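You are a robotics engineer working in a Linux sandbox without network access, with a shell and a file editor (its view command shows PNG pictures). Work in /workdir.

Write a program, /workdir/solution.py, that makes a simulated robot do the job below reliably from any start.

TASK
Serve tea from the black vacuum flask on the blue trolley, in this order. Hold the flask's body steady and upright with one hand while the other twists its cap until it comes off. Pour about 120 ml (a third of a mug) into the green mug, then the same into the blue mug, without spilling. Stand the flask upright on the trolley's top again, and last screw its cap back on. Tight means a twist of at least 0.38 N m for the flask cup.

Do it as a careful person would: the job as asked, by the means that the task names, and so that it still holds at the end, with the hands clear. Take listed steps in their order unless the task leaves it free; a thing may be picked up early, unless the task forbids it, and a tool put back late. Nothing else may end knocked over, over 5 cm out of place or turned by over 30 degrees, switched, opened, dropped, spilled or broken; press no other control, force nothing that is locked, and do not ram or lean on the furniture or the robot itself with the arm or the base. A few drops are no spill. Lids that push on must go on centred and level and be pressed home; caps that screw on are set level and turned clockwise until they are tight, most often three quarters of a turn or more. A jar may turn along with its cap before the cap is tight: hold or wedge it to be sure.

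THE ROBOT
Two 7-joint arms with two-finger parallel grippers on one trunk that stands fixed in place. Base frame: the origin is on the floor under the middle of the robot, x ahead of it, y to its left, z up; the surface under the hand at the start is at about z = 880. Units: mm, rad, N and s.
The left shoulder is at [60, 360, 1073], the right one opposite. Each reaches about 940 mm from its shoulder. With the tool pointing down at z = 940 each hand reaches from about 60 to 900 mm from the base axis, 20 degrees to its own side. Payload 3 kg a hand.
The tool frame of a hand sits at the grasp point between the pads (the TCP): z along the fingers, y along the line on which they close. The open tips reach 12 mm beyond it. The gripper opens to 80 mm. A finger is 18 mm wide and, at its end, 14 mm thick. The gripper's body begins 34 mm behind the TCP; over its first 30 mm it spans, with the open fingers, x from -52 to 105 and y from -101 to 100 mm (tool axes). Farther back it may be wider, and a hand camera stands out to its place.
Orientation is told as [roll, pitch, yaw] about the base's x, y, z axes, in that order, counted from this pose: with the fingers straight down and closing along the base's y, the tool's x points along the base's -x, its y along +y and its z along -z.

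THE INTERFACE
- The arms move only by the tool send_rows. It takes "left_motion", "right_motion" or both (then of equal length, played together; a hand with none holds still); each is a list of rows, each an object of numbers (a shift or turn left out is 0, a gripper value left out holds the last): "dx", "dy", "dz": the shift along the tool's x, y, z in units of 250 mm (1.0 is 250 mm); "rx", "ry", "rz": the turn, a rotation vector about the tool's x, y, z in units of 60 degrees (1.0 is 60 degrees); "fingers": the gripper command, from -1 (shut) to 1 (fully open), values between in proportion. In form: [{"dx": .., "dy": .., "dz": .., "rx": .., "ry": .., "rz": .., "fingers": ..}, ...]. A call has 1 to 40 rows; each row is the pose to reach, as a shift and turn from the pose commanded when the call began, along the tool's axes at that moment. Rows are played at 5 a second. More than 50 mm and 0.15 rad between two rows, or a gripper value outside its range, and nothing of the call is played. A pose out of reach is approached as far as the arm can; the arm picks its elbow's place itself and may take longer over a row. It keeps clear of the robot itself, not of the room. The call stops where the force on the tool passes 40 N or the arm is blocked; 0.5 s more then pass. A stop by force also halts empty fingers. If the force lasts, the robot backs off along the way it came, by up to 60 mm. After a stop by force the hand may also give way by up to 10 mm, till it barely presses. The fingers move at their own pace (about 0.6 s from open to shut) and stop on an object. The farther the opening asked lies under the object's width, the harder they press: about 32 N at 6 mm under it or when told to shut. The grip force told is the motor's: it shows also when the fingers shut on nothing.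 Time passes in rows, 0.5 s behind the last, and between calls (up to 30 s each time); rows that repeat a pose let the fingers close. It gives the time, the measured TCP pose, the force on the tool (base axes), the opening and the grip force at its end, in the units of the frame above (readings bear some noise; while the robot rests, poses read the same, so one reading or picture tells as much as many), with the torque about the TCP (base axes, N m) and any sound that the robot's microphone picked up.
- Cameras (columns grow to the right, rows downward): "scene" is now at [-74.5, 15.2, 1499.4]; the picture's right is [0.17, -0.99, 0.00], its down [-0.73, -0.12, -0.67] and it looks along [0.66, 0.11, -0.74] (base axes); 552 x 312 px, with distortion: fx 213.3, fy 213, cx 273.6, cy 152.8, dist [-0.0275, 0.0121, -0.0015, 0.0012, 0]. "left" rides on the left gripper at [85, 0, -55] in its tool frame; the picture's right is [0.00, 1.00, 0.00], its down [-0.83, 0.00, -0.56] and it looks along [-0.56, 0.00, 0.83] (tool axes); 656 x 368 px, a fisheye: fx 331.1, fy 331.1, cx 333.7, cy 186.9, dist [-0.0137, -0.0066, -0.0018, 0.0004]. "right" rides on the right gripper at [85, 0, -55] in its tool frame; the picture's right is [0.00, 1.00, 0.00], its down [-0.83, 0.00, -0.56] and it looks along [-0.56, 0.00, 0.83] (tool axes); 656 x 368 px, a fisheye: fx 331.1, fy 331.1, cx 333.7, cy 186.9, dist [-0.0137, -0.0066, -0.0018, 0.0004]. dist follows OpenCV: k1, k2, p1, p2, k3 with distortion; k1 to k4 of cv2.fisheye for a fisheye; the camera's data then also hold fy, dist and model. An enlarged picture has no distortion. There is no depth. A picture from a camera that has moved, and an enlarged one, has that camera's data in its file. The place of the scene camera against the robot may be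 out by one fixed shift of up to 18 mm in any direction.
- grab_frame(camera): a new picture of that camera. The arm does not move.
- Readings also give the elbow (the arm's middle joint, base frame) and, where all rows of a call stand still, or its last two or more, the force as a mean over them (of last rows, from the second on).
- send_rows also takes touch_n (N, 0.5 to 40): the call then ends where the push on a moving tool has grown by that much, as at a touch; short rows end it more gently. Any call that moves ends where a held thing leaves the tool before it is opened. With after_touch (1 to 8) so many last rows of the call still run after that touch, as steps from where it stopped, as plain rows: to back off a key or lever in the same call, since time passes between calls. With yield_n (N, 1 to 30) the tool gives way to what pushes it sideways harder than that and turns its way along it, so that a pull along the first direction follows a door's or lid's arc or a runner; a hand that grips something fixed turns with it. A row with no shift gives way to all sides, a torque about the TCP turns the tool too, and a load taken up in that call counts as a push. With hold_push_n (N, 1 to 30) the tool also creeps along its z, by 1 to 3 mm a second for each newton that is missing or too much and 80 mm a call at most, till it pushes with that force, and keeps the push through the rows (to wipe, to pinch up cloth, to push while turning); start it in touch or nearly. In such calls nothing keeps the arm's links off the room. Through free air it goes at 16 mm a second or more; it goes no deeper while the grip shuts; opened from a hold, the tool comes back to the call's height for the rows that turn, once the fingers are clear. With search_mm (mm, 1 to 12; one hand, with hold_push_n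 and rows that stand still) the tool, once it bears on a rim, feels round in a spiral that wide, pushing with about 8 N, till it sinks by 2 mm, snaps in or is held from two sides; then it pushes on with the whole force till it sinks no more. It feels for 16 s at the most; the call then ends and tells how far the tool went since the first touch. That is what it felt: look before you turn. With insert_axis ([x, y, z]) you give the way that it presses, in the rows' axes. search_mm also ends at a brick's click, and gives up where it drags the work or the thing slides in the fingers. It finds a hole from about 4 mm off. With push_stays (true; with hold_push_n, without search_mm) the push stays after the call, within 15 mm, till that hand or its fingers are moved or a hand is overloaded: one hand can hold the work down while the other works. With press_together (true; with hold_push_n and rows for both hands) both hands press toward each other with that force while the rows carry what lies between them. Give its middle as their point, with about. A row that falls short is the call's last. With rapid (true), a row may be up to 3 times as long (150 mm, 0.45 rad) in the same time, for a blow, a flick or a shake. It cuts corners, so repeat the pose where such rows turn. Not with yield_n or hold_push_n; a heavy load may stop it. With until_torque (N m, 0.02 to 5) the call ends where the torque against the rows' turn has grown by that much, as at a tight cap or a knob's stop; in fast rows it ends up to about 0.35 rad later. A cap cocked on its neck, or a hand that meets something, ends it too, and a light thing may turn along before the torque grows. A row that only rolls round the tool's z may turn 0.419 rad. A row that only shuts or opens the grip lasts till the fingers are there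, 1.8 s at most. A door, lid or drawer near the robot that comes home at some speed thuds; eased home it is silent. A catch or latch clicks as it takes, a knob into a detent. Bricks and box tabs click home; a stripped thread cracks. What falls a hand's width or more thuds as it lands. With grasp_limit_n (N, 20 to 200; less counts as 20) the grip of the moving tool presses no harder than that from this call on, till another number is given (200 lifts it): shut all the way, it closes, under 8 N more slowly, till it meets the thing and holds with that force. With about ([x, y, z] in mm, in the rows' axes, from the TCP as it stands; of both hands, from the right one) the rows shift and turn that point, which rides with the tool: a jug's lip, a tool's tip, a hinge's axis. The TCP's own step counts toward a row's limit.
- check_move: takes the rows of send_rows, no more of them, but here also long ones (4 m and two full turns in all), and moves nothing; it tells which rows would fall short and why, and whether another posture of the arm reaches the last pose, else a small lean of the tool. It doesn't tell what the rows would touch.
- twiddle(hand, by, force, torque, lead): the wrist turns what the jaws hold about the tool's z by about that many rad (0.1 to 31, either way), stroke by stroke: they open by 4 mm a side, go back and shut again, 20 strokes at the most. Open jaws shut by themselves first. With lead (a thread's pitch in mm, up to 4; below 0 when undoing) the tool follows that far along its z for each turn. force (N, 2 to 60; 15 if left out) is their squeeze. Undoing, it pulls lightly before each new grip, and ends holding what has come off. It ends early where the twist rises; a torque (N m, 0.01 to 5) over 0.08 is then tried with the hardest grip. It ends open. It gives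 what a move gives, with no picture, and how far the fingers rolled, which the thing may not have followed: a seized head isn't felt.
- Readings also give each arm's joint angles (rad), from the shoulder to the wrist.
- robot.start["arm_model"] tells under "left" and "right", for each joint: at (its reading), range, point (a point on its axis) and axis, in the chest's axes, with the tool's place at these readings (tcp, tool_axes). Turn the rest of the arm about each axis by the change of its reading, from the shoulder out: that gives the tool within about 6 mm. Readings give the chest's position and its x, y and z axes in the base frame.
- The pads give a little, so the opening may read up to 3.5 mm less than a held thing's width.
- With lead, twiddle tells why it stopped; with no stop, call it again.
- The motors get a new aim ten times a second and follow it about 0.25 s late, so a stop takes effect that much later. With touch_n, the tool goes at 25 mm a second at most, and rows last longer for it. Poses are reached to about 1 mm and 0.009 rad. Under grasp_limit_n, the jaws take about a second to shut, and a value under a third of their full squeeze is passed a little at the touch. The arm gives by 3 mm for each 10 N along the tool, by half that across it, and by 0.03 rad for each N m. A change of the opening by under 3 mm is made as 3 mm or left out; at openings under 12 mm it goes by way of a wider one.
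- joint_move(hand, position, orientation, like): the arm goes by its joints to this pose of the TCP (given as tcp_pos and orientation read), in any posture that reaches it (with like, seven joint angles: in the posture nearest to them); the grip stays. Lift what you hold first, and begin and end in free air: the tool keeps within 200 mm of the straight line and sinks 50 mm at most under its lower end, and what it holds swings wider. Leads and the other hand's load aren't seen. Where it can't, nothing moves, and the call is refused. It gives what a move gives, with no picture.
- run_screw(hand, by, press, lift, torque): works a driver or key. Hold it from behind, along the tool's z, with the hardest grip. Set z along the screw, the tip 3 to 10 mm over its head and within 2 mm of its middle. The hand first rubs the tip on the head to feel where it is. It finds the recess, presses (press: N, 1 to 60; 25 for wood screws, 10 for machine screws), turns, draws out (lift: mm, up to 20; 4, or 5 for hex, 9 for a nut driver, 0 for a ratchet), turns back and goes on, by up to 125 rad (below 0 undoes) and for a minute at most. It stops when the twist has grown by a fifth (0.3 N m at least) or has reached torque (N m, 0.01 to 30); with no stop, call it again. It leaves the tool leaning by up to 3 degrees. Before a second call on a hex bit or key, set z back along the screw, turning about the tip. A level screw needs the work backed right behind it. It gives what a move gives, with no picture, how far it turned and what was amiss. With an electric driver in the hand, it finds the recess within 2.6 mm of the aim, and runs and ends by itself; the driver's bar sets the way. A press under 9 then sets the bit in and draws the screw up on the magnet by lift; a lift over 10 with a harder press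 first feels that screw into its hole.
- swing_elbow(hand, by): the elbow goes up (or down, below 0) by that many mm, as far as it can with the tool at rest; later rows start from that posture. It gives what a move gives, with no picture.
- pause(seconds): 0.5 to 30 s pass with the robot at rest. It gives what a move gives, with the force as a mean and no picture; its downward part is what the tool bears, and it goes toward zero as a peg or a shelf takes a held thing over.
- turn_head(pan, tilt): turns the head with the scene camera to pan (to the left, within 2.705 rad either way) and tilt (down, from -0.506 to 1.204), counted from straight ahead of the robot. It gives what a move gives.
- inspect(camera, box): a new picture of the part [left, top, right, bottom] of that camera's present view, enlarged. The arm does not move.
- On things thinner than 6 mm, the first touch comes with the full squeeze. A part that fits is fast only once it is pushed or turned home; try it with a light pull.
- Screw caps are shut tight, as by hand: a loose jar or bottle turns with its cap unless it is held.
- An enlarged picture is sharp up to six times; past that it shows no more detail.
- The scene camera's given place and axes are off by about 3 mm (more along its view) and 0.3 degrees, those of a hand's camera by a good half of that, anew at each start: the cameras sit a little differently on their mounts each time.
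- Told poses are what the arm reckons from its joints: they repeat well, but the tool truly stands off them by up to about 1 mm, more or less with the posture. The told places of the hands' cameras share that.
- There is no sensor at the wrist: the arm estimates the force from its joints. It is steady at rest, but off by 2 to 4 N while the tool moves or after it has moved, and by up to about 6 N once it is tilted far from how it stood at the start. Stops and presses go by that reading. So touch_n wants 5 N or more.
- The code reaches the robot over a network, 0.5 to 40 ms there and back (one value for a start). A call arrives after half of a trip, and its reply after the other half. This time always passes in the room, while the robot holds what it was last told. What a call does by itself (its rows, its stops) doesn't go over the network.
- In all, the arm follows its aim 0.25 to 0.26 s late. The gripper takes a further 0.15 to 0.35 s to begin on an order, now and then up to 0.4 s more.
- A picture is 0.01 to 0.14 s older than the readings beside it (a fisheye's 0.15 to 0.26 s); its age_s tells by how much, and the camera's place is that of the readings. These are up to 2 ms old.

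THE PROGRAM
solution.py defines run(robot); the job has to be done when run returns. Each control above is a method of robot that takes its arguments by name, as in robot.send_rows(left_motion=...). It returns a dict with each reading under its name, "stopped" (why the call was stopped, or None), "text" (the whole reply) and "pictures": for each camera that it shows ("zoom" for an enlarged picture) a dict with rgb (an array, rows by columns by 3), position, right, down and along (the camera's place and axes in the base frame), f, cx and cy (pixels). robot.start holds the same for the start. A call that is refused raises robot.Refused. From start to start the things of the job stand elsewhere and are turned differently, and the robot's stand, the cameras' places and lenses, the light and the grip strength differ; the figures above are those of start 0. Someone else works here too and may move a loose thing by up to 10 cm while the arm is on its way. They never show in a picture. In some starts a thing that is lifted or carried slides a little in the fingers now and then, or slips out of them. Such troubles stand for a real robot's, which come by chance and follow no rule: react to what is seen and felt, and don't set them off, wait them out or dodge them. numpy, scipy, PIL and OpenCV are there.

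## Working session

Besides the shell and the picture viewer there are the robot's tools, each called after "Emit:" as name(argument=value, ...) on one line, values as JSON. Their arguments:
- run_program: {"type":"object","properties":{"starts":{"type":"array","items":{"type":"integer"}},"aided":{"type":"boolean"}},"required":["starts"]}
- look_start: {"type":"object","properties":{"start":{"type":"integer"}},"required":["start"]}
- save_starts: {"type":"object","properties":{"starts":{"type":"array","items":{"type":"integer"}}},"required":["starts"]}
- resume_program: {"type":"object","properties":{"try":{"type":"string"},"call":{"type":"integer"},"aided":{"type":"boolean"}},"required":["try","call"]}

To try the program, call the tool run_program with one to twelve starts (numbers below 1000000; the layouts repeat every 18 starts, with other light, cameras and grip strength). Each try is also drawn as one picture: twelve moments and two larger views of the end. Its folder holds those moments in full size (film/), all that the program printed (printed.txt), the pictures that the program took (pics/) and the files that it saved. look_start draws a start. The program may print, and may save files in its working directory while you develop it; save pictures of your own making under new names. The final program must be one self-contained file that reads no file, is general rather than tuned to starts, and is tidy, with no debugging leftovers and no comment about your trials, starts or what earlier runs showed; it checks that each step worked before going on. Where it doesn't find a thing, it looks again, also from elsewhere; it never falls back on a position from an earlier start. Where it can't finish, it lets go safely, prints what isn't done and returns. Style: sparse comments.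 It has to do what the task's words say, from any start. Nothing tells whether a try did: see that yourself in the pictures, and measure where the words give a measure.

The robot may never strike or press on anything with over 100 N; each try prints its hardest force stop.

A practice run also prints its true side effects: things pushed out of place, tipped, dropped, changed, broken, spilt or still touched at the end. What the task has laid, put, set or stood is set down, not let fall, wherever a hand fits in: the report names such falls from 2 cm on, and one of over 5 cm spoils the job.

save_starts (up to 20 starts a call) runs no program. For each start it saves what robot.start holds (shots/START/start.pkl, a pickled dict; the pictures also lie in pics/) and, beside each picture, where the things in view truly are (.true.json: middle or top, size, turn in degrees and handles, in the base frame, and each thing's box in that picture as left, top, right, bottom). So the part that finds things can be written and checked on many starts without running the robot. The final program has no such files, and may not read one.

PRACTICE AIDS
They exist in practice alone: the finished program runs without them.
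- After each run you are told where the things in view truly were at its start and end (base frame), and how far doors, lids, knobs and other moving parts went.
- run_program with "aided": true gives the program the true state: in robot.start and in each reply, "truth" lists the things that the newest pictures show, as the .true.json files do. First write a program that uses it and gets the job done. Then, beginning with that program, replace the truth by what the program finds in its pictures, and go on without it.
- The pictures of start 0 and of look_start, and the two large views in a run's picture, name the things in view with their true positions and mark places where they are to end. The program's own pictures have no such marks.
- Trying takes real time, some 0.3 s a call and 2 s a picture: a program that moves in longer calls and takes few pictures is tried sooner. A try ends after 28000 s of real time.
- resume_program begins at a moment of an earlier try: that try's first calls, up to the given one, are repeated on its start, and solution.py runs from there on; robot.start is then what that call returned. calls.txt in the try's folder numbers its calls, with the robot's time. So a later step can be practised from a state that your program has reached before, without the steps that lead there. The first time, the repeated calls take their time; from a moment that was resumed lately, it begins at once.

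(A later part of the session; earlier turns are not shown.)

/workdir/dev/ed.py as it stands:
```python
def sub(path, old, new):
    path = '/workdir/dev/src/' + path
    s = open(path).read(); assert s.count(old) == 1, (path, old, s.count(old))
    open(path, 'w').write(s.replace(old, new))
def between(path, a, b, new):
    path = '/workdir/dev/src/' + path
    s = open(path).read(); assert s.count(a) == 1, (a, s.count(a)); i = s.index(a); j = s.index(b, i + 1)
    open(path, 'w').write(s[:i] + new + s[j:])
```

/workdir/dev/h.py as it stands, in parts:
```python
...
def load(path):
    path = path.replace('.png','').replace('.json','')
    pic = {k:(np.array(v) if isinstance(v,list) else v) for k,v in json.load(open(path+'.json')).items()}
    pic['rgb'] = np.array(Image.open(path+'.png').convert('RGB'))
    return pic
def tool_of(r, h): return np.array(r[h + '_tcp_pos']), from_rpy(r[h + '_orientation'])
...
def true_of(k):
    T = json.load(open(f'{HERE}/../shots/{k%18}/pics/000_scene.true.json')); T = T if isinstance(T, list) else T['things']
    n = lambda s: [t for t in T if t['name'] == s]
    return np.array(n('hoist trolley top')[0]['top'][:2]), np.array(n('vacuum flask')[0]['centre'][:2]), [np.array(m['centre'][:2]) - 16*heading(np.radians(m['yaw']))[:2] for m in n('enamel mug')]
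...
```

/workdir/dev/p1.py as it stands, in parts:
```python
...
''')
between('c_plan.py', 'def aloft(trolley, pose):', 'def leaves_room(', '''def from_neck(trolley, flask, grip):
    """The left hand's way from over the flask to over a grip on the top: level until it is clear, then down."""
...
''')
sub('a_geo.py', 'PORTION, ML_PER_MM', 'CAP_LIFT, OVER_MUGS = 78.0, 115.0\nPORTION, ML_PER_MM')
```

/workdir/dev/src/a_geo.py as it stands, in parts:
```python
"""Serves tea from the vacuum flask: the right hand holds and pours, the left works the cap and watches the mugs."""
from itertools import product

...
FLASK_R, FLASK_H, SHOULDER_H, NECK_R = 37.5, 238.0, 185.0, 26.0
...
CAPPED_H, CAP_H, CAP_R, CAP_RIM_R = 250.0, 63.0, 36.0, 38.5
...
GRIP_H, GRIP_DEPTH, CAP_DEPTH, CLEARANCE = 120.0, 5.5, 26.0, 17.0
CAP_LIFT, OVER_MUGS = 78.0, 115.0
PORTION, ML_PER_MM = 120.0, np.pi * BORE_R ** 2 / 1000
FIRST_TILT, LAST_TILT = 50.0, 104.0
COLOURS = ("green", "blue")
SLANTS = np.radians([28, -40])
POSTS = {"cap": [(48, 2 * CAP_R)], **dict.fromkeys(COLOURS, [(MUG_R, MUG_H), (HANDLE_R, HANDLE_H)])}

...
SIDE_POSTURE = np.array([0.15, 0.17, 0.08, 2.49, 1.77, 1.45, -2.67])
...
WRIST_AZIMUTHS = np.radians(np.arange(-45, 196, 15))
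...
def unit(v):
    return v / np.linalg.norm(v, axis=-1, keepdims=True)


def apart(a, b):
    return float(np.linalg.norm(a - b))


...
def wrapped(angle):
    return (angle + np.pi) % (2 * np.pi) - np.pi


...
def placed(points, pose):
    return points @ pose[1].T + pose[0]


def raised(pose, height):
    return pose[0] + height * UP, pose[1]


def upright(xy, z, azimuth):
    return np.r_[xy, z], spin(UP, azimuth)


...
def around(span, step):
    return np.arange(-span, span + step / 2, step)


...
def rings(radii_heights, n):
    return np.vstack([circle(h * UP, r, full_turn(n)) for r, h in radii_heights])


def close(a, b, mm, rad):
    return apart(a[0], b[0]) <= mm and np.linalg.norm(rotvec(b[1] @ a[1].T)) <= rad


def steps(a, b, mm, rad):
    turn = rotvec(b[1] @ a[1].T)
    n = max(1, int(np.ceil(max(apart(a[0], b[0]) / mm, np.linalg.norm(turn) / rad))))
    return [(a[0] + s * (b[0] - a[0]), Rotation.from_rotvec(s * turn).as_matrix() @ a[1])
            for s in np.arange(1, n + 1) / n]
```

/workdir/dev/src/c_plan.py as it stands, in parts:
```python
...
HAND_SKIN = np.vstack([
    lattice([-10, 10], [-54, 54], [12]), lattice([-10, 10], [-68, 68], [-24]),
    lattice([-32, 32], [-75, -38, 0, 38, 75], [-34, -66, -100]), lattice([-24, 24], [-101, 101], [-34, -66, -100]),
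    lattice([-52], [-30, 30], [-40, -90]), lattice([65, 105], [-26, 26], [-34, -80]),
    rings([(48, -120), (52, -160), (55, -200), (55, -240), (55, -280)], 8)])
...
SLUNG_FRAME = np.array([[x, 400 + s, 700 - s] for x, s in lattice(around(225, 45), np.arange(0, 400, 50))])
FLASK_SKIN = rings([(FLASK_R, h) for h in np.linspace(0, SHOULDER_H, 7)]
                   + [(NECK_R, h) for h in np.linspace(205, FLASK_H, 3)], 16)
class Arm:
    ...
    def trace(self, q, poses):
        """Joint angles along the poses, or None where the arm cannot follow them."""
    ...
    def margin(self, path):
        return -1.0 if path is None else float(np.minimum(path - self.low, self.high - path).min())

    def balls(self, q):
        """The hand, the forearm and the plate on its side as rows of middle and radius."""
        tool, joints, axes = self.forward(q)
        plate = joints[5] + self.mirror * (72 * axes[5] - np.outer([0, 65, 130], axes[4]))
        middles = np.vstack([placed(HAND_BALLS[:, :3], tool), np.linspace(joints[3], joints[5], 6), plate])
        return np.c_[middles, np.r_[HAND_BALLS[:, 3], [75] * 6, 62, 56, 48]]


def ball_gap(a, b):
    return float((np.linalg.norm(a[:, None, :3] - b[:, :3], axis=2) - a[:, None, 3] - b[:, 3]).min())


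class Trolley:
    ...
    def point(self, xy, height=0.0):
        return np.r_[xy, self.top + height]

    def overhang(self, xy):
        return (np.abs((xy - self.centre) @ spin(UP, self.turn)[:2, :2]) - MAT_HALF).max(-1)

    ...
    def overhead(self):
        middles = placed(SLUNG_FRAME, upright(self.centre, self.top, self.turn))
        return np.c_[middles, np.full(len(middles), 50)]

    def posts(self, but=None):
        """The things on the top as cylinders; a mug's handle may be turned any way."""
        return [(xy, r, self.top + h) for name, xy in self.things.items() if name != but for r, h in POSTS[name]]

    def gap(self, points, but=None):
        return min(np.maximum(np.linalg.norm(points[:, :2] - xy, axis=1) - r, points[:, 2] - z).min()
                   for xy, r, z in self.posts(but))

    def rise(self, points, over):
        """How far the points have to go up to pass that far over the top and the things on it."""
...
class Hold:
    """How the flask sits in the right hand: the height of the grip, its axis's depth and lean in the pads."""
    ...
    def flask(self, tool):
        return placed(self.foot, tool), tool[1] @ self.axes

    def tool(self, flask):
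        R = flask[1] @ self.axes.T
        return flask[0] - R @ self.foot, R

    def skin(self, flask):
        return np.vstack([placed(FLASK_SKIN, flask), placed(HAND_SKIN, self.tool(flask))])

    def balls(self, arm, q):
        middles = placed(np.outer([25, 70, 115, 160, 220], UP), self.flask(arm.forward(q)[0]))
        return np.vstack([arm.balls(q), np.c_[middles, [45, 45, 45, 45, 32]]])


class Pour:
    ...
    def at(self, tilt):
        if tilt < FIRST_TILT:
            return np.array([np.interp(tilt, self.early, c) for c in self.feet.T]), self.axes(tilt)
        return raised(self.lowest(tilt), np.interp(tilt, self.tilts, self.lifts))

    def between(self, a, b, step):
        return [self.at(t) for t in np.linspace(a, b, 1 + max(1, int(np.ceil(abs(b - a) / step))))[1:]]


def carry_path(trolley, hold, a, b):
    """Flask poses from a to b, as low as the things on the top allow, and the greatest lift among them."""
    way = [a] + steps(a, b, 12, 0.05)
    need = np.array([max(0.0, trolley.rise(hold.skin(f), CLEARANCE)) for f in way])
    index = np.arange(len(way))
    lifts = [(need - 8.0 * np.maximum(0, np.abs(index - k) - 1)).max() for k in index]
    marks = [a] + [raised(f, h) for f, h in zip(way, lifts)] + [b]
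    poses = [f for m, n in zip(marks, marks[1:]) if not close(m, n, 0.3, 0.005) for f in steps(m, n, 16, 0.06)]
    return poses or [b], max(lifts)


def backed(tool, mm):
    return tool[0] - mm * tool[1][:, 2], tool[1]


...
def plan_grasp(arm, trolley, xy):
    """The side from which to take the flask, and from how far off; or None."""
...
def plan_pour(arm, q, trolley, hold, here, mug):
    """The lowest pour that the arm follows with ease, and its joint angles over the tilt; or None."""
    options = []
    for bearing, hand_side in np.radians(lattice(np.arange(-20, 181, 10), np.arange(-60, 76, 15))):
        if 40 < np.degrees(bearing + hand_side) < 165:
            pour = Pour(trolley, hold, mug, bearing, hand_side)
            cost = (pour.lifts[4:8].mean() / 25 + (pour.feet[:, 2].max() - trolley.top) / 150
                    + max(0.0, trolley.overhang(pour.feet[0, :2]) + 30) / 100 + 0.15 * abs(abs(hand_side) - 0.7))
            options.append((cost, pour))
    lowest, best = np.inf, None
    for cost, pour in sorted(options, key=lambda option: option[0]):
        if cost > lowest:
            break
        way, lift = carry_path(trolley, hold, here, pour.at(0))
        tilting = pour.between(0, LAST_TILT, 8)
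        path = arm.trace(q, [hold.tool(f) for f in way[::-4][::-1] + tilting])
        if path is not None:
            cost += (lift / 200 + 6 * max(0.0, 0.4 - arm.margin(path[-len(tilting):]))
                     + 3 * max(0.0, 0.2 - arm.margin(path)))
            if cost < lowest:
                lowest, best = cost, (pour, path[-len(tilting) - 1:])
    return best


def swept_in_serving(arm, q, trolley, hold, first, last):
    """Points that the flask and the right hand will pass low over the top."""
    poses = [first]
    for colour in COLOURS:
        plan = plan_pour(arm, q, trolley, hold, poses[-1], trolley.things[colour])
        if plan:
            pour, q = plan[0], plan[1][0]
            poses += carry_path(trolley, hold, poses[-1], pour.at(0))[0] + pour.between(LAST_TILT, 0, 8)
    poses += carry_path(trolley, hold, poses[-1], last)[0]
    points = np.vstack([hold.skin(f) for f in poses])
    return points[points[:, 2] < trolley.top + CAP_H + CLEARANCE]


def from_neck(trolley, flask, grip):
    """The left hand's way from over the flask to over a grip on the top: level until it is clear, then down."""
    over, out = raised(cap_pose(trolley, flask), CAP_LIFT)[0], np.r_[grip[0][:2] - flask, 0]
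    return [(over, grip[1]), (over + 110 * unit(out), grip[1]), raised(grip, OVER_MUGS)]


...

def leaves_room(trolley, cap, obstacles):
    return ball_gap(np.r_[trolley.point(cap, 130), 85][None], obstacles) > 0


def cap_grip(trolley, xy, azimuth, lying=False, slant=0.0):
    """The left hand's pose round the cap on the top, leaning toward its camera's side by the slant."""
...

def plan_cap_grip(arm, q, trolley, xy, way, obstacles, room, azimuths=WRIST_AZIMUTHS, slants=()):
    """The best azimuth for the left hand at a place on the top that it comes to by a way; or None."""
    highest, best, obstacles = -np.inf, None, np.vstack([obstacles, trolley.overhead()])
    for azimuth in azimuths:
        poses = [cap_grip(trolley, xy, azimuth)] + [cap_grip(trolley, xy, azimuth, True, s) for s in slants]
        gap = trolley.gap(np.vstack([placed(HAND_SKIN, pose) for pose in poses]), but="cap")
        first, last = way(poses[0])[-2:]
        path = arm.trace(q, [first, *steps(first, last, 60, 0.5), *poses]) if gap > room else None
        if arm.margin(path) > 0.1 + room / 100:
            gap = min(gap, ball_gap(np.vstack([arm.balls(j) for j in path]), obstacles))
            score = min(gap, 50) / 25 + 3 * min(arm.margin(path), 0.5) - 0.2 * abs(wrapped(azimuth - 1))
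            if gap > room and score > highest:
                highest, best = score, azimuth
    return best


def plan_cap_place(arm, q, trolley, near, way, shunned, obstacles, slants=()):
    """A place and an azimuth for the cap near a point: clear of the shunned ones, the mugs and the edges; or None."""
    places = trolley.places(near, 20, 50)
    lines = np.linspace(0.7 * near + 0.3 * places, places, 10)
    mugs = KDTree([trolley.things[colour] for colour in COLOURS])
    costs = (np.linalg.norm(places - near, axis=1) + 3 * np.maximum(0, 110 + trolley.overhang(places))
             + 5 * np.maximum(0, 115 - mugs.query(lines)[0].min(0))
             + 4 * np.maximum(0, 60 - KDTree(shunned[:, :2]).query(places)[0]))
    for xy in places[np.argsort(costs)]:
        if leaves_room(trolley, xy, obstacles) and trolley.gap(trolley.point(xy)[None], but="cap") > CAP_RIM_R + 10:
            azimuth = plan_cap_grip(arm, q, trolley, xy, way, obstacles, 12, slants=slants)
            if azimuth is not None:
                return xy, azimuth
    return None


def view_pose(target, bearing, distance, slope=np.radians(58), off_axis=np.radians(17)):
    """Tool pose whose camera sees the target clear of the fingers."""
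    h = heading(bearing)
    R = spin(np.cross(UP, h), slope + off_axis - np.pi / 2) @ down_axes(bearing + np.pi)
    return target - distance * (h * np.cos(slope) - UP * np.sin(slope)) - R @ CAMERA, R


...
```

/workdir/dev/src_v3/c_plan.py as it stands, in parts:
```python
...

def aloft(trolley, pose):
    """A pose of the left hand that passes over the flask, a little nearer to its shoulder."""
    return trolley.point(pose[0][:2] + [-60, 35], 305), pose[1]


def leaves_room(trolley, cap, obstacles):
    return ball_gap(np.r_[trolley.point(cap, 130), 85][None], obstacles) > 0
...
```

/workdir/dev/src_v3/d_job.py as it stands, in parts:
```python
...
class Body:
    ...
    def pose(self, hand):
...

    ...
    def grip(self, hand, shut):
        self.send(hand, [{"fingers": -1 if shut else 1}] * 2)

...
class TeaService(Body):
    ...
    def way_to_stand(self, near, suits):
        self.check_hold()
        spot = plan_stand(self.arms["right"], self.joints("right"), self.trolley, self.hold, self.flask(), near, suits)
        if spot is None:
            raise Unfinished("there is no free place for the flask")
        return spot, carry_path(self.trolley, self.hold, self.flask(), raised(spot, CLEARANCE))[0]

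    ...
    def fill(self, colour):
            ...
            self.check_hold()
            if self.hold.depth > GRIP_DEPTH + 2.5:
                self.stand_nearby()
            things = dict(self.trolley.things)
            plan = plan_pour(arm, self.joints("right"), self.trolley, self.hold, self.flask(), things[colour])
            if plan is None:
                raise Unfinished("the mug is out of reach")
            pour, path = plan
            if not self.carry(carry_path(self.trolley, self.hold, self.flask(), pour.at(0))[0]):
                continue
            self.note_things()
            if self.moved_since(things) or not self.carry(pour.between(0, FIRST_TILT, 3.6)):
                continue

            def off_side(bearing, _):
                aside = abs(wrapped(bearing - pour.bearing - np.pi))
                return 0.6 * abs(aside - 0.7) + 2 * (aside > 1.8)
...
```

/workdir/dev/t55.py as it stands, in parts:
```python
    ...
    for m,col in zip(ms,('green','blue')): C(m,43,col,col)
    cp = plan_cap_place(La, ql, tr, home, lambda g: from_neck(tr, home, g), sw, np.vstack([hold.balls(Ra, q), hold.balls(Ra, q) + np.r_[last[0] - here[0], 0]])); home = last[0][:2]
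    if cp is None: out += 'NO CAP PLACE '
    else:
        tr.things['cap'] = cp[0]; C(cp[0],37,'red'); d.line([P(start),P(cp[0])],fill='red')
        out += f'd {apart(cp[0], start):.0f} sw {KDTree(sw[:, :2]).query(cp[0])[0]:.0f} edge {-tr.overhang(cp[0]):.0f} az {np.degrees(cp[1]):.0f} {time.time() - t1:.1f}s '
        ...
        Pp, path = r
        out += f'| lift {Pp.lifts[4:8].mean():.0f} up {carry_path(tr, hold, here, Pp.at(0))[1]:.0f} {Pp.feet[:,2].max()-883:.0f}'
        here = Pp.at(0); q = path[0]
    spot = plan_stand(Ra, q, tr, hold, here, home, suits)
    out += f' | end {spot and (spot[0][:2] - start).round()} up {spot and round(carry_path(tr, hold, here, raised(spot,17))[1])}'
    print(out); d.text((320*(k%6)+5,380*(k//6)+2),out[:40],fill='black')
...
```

View /tmp/lay.png

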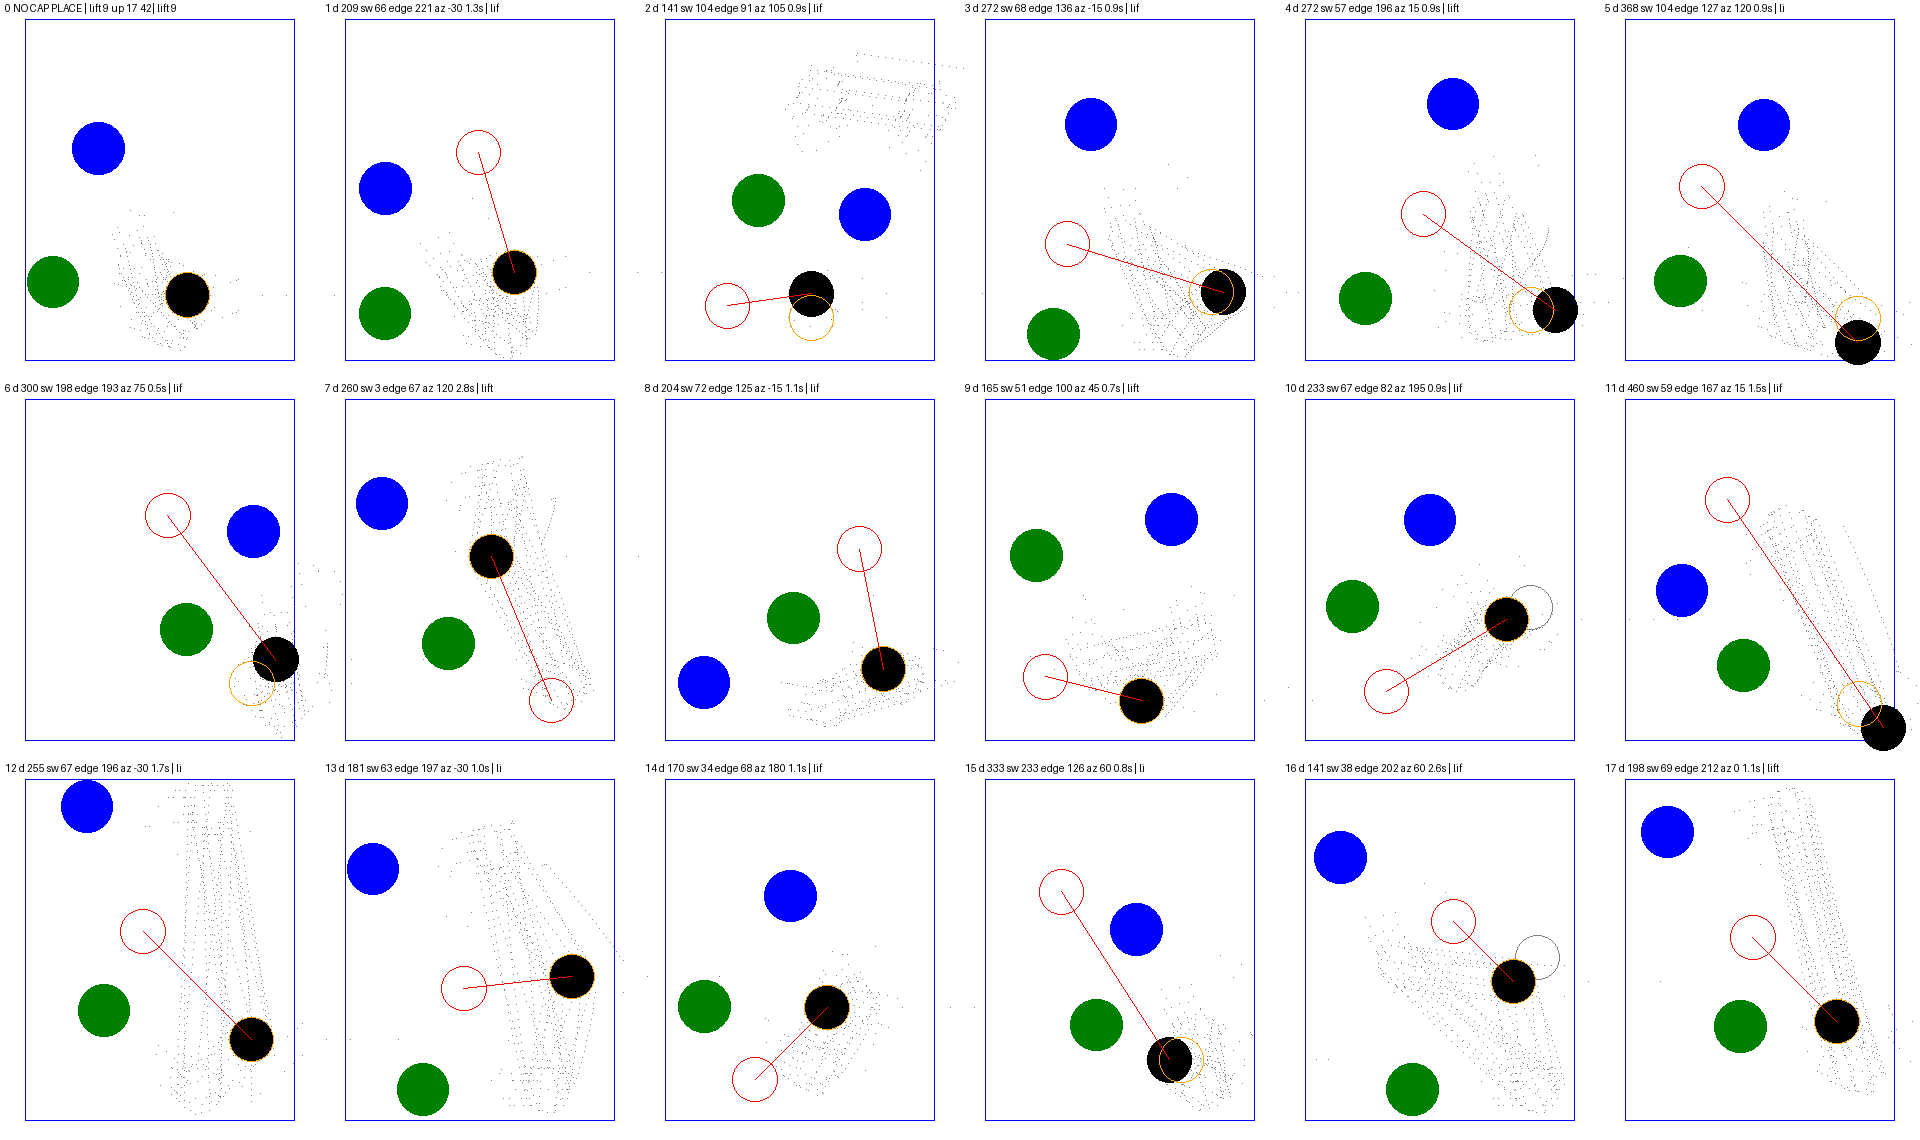

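```bash
cd /workdir/dev && cat > p2.py <<'E'
from ed import *
between('c_plan.py', 'def carry_path(', 'def backed(', '''def low_way(trolley, skin, a, b, slope):
    """Poses over the line from a to b, as low as the things on the top allow."""
    way = [a] + steps(a, b, 12, 0.05)
    need = np.array([max(0.0, trolley.rise(skin(pose), CLEARANCE)) for pose in way])
    index = np.arange(len(way))
    return [raised(pose, (need - slope * np.maximum(0, np.abs(index - k) - 1)).max()) for k, pose in enumerate(way)]


def flask_way(trolley, hold, a, b):
    return through([a, *low_way(trolley, hold.skin, a, b, 8), b], 16, 0.06)


def cap_way(trolley, flask, start, grip):
    """The left hand's way with the cap to over a grip on the top: from another grip, or with None from the neck."""
    start = start or (np.r_[flask, grip[0][2]], grip[1])
    return low_way(trolley.with_flask(flask), lambda tool: placed(CAP_SKIN, tool), start, grip, 70)


''')
between('c_plan.py', 'def from_neck(', 'def leaves_room(', '''def aloft(trolley, pose):
    """A pose of the empty left hand that passes over the flask, a little nearer to its shoulder."""
    return trolley.point(pose[0][:2] + [-60, 35], 305), pose[1]


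''')
sub('c_plan.py', '''    def posts(self, but=None):
        """The things on the top as cylinders; a mug's handle may be turned any way."""
        return [(xy, r, self.top + h) for name, xy in self.things.items() if name != but for r, h in POSTS[name]]

    def gap(self, points, but=None):
        return min(np.maximum(np.linalg.norm(points[:, :2] - xy, axis=1) - r, points[:, 2] - z).min()
                   for xy, r, z in self.posts(but))
''', '''    def with_flask(self, xy):
        """The top as the cap meets it."""
        other = copy(self)
        other.things = {"flask": xy, **{colour: self.things[colour] for colour in COLOURS}}
        return other

    def posts(self, but=()):
        """The things on the top as cylinders; a mug's handle may be turned any way."""
        return [(xy, r, self.top + h) for name, xy in self.things.items() if name not in but for r, h in POSTS[name]]

    def gap(self, points, but=()):
        return min(np.maximum(np.linalg.norm(points[:, :2] - xy, axis=1) - r, points[:, 2] - z).min()
                   for xy, r, z in self.posts(but))
'''.replace('but=()', 'but=None').replace('name not in but', 'name != but'))
sub('c_plan.py', '''        way, lift = carry_path(trolley, hold, here, pour.at(0))
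        tilting = pour.between(0, LAST_TILT, 8)
''', '''        way, tilting = flask_way(trolley, hold, here, pour.at(0)), pour.between(0, LAST_TILT, 8)
''')
sub('c_plan.py', '''            cost += (lift / 200 + 6 *''', '''            lift = max(foot[2] for foot, _ in way) - pour.feet[0, 2]
            cost += (lift / 200 + 6 *''')
sub('c_plan.py', 'carry_path(trolley, hold, poses[-1], pour.at(0))[0]', 'flask_way(trolley, hold, poses[-1], pour.at(0))')
sub('c_plan.py', 'carry_path(trolley, hold, poses[-1], last)[0]', 'flask_way(trolley, hold, poses[-1], last)')
sub('d_job.py', 'carry_path(self.trolley, self.hold, self.flask(), raised(spot, CLEARANCE))[0]', 'flask_way(self.trolley, self.hold, self.flask(), raised(spot, CLEARANCE))')
sub('d_job.py', 'carry_path(self.trolley, self.hold, self.flask(), pour.at(0))[0]', 'flask_way(self.trolley, self.hold, self.flask(), pour.at(0))')
sub('c_plan.py', 'FLASK_SKIN = rings', 'CAP_SKIN = np.vstack([HAND_SKIN, rings([(CAP_R, 40)], 12)])\nFLASK_SKIN = rings')
between('c_plan.py', 'def plan_cap_grip(', 'def view_pose(', '''def plan_cap_grip(arm, q, trolley, xy, way, obstacles, room, azimuths=WRIST_AZIMUTHS, slants=()):
    """The best azimuth for the left hand at a place on the top and on the cap's way to it; or None."""
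    highest, best, obstacles = -np.inf, None, np.vstack([obstacles, trolley.overhead()])
    for azimuth in azimuths:
        poses = [cap_grip(trolley, xy, azimuth)] + [cap_grip(trolley, xy, azimuth, True, s) for s in slants]
        gap = trolley.gap(np.vstack([placed(HAND_SKIN, pose) for pose in poses]), but="cap")
        path = arm.trace(q, [aloft(trolley, poses[0]), raised(poses[0], 115), *poses]) if gap > room else None
        if arm.margin(path) > 0.1 + room / 100:
            path = arm.trace(path[0], [aloft(trolley, poses[0]), raised(poses[0], 115), *poses, *way(poses[0])[:5:-2]])
        if arm.margin(path) > 0.1 + room / 100:
            gap = min(gap, ball_gap(np.vstack([arm.balls(j) for j in path]), obstacles))
            score = min(gap, 50) / 25 + 3 * min(arm.margin(path), 0.5) - 0.2 * abs(wrapped(azimuth - 1))
            if gap > room and score > highest:
                highest, best = score, azimuth
    return best


def plan_cap_place(arm, q, trolley, near, way, shunned, obstacles, slants=()):
    """A place and an azimuth for the cap near a point: clear of the shunned ones, the mugs and the edges; or None."""
    places = trolley.places(near, 20, 50)
    descents = near + 130 * unit(places - near + 1e-9)
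    mugs = KDTree([trolley.things[colour] for colour in COLOURS])
    costs = (np.linalg.norm(places - near, axis=1)
             + 2 * np.maximum(0, 110 + np.maximum(trolley.overhang(places), trolley.overhang(descents)))
             + 4 * np.maximum(0, 120 - mugs.query(np.linspace(descents, places, 10))[0].min(0))
             + 8 * np.maximum(0, 70 - KDTree(shunned[:, :2]).query(places)[0]))
    for xy in places[np.argsort(costs)]:
        if leaves_room(trolley, xy, obstacles) and trolley.gap(trolley.point(xy)[None], but="cap") > CAP_RIM_R + 10:
            azimuth = plan_cap_grip(arm, q, trolley, xy, way, obstacles, 12, slants=slants)
            if azimuth is not None:
                return xy, azimuth
    return None


''')
sub('a_geo.py', 'CAP_LIFT, OVER_MUGS = 78.0, 115.0\n', '')
sub('a_geo.py', 'from itertools import product', 'from copy import copy\nfrom itertools import product')
sub('a_geo.py', '''POSTS = {"cap": [(48, 2 * CAP_R)], **dict''', '''POSTS = {"flask": [(64, FLASK_H + 7)], "cap": [(48, 2 * CAP_R)],
         **dict''')
open('src/a_geo.py','a').write('''

def through(marks, mm, rad):
    legs = [steps(a, b, mm, rad) for a, b in zip(marks, marks[1:]) if not close(a, b, 0.3, 0.005)]
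    return sum(legs, []) or marks[-1:]
''')
E
python3 p2.py; sed -i 's/lambda g: from_neck(tr, home, g)/lambda g: cap_way(tr, home, None, g)/; s/carry_path(tr, hold, here, Pp.at(0))\[1\]/max(f[0][2] for f in flask_way(tr, hold, here, Pp.at(0)))-883/; s/round(carry_path(tr, hold, here, raised(spot,17))\[1\])/round(max(f[0][2] for f in flask_way(tr, hold, here, raised(spot,17)))-883)/' t55.py
sed -i "s/d.line(\[P(start),P(cp\[0\])\],fill='red')/[C(p[0],1+(p[0][2]-920)\/25,'red') for p in cap_way(tr,start,None,cap_grip(tr,*cp))]/" t55.py; python3 t55.py
```

```text
0 NO CAP PLACE | lift 9 up 18 42| lift 9 up 17 42 | end [0. 0.] up 17
1 d 224 sw 92 edge 201 az 75 2.4s | lift 9 up 18 42| lift 9 up 17 42 | end [0. 0.] up 17
2 d 141 sw 104 edge 91 az 105 1.0s | lift 9 up 98 41| lift 9 up 17 41 | end [-40.   0.] up 97
3 d 313 sw 79 edge 116 az 135 0.8s | lift 9 up 18 42| lift 9 up 17 42 | end [ 0. 20.] up 17
4 d 341 sw 80 edge 156 az 120 0.9s | lift 9 up 26 41| lift 9 up 26 42 | end [ 0. 40.] up 17
5 d 396 sw 83 edge 107 az 135 0.6s | lift 9 up 18 42| lift 9 up 17 42 | end [40.  0.] up 17
6 d 300 sw 198 edge 193 az 75 0.5s | lift 9 up 19 42| lift 9 up 17 61 | end [-40.  40.] up 17
7 d 300 sw 244 edge 63 az 135 3.5s | lift 9 up 18 42| lift 9 up 17 42 | end [0. 0.] up 17
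8 d 305 sw 67 edge 169 az 45 2.6s | lift 9 up 18 42| lift 10 up 17 44 | end [0. 0.] up 17
9 d 152 sw 83 edge 120 az 60 0.6s | lift 9 up 19 42| lift 9 up 17 42 | end [0. 0.] up 17
10 d 268 sw 75 edge 82 az 180 0.9s | lift 9 up 18 42| lift 9 up 17 42 | end [0. 0.] up 17
11 NO CAP PLACE | lift 9 up 18 41| lift 9 up 17 42 | end [40. 40.] up 17
12 d 144 sw 96 edge 55 az 90 1.1s | lift 9 up 18 42| lift 9 up 17 61 | end [0. 0.] up 91
13 d 221 sw 76 edge 157 az 75 0.9s | lift 9 up 18 42| lift 9 up 17 42 | end [0. 0.] up 17
14 d 156 sw 73 edge 68 az 180 0.6s | lift 9 up 18 42| lift 9 up 17 42 | end [0. 0.] up 17
15 d 224 sw 187 edge 61 az 135 0.6s | lift 9 up 18 42| lift 9 up 17 42 | end [  0. -20.] up 17
16 d 233 sw 60 edge 136 az 45 3.8s | lift 9 up 24 41| lift 9 up 24 42 | end [0. 0.] up 17
17 d 228 sw 65 edge 172 az 15 0.8s | lift 9 up 18 42| lift 9 up 17 42 | end [0. 0.] up 17
```

View /tmp/lay.png

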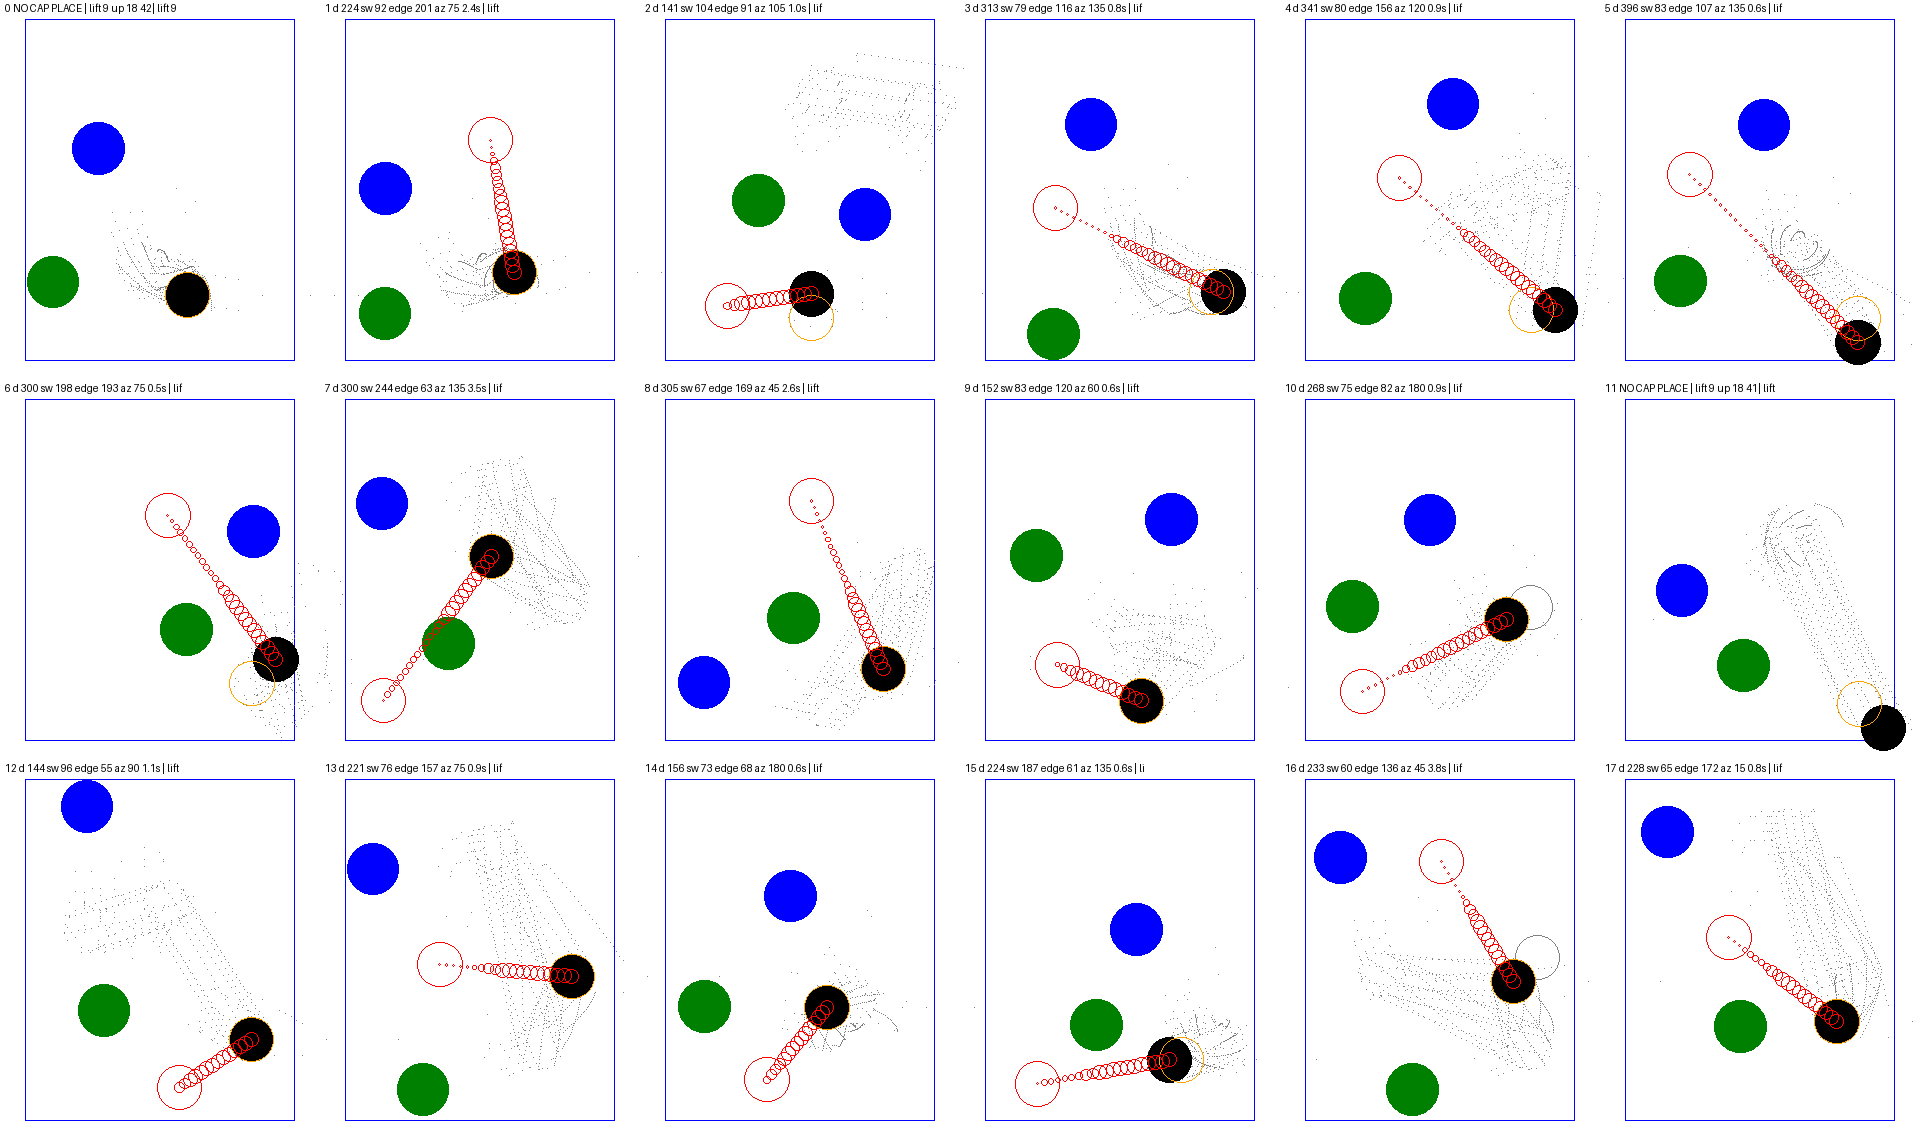

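```bash
cd /workdir/dev && python3 - <<'E'
from ed import *
sub('c_plan.py', '''                    + max(0.0, trolley.overhang(pour.feet[0, :2]) + 30) / 100 + 0.15 * abs(abs(hand_side) - 0.7))''',
'''                    + max(0.0, trolley.overhang(pour.feet[0, :2]) + 30) / 100 + 0.15 * abs(abs(hand_side) - 0.7)
                    + apart(pour.feet[0], here[0]) / 2000)''')
E
cat > t56.py <<'E'
from h import *
def survey(tr): return view_pose(tr.point(tr.centre - [45, 0], 40), -np.pi/2, 540, 1.08, 0.47)
for k in map(int,sys.argv[1:]):
    s = pickle.load(open(f'../shots/{k}/start.pkl', 'rb')); c, f, ms = true_of(k)
    Ra, La = Arm(s, 'right'), Arm(s, 'left')
    tr = Trolley(c, 0.); tr.top = 883.; tr.things = dict(zip(COLOURS, ms))
    az, so = plan_grasp(Ra, tr, f); here = upright(f, 883, az); hold = Hold(); tool = hold.tool(here)
    q = Ra.trace(SIDE_POSTURE, [tool])[-1]
    ql = La.trace(np.array(s['left_joint angles']), steps(tool_of(s, 'left'), survey(tr), 70, 0.3))[-1]
    obs=hold.balls(Ra,q); print(k,c,f,ms)
    for x in c[0]+around(230,33)[::-1]:
        row=''
        for y in c[1]+around(170,34)[::-1]:
            xy=np.array([x,y]); best=0
            if not leaves_room(tr,xy,obs) or tr.gap(tr.point(xy)[None])<48: row+='. '; continue
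            for a in WRIST_AZIMUTHS:
                g=cap_grip(tr,xy,a); lv=0
                if tr.gap(placed(HAND_SKIN,g))>12:
                    lv=1; p=La.trace(ql,[aloft(tr,g),raised(g,115),g])
                    if La.margin(p)>.22:
                        lv=2; B=np.vstack([La.balls(j) for j in p])
                        if ball_gap(B,tr.overhead())>12:
                            lv=3
                            if ball_gap(B,obs)>12:
                                lv=4; p=La.trace(p[-1],cap_way(tr,f,None,g)[:5:-2])
                                if La.margin(p)>.22:
                                    lv=5; B=np.vstack([La.balls(j) for j in p])
                                    if ball_gap(B,np.vstack([obs,tr.overhead()]))>12: lv=6
                best=max(best,lv)
            row+='mrohRW#'[best]+' '
        print(f'{x:4.0f}',row)
E
python3 t56.py 0 7 11 12
```

```text
0 [650. -20.] [475. -66.] [array([496.41, 158.38]), array([719.  ,  82.72])]
 882 r r r r r r r r r r r 
 849 r m m r r r r r r r r 
 816 . . . . . r r r r r r 
 783 . . . . . . r r r r r 
 750 . . . . . . m r r r r 
 717 . . . . . . m r r r r 
 684 . . . . . . m h r r r 
 651 . . . . . m m . . . . 
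 618 . . . . . m . . . . . 
 585 . . . m m . . . . . . 
 552 . . . m . . . . . . . 
 519 . . . . . . . . . . . 
 486 . . . . . . . . . . . 
 453 . . . . . . . . . . . 
 420 . . . . . . . . . . . 
7 [600. -20.] [623. -39.] [array([477.12,  32.96]), array([710.74, 143.28])]
 832 . m m r r r r r r r r 
 799 . . . m r r . . . . r 
 766 . . . . m . . . . . . 
 733 . . . . . . . . . . . 
 700 . . . . . . . . . . . 
 667 . . . . . . . . . . . 
 634 . . . . . . . . . . . 
 601 . . . . . . . . . . . 
 568 m m . . . . . . . . . 
 535 m . . . . . . . . . . 
 502 . . . . . . . . . . . 
 469 . . . . . . . . . . . 
 436 m . . . . . . . . . . 
 403 # . . . . . . m h h h 
 370 # m . . . . m W W h h 
11 [600.  30.] [ 337. -176.] [array([440.59,  57.4 ]), array([566.29, 159.95])]
 832 r r r r r r r r r r r 
 799 # # # r r r r r r r r 
 766 # # # # # # r r r r r 
 733 # # # # # # # # r r r 
 700 # m # # W # # # # r r 
 667 . . . . r # # # # W r 
 634 . . . . . # # # # W W 
 601 . . . . . m # # # W W 
 568 . . . . . m m W # # W 
 535 . . . . . . . # W # . 
 502 . . . . . . . . m . . 
 469 . . . . . . . . m . . 
 436 m . . . . . . . . . . 
 403 # . . . . . . . . . . 
 370 r m . . . . . . . . . 
12 [650. -20.] [ 501. -172.] [array([548.95,  73.29]), array([889.57, 101.48])]
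 882 . . . . . . m r r r r 
 849 . . . . . m r r r r r 
 816 . . . . . m r r r r r 
 783 . . . . m r r r r r r 
 750 # # # # # r r r r r r 
 717 # # # # # # # r r r r 
 684 # # m # # # # # r r . 
 651 m . . . . # # h h . . 
 618 . . . . . . h h . . . 
 585 . . . . . . m . . . . 
 552 . . . . . . . . . . . 
 519 . . . . . . . . . . . 
 486 . . . . . . . . . . . 
 453 . . . . . m . . . . . 
 420 # m m m # # # . . . . 
```

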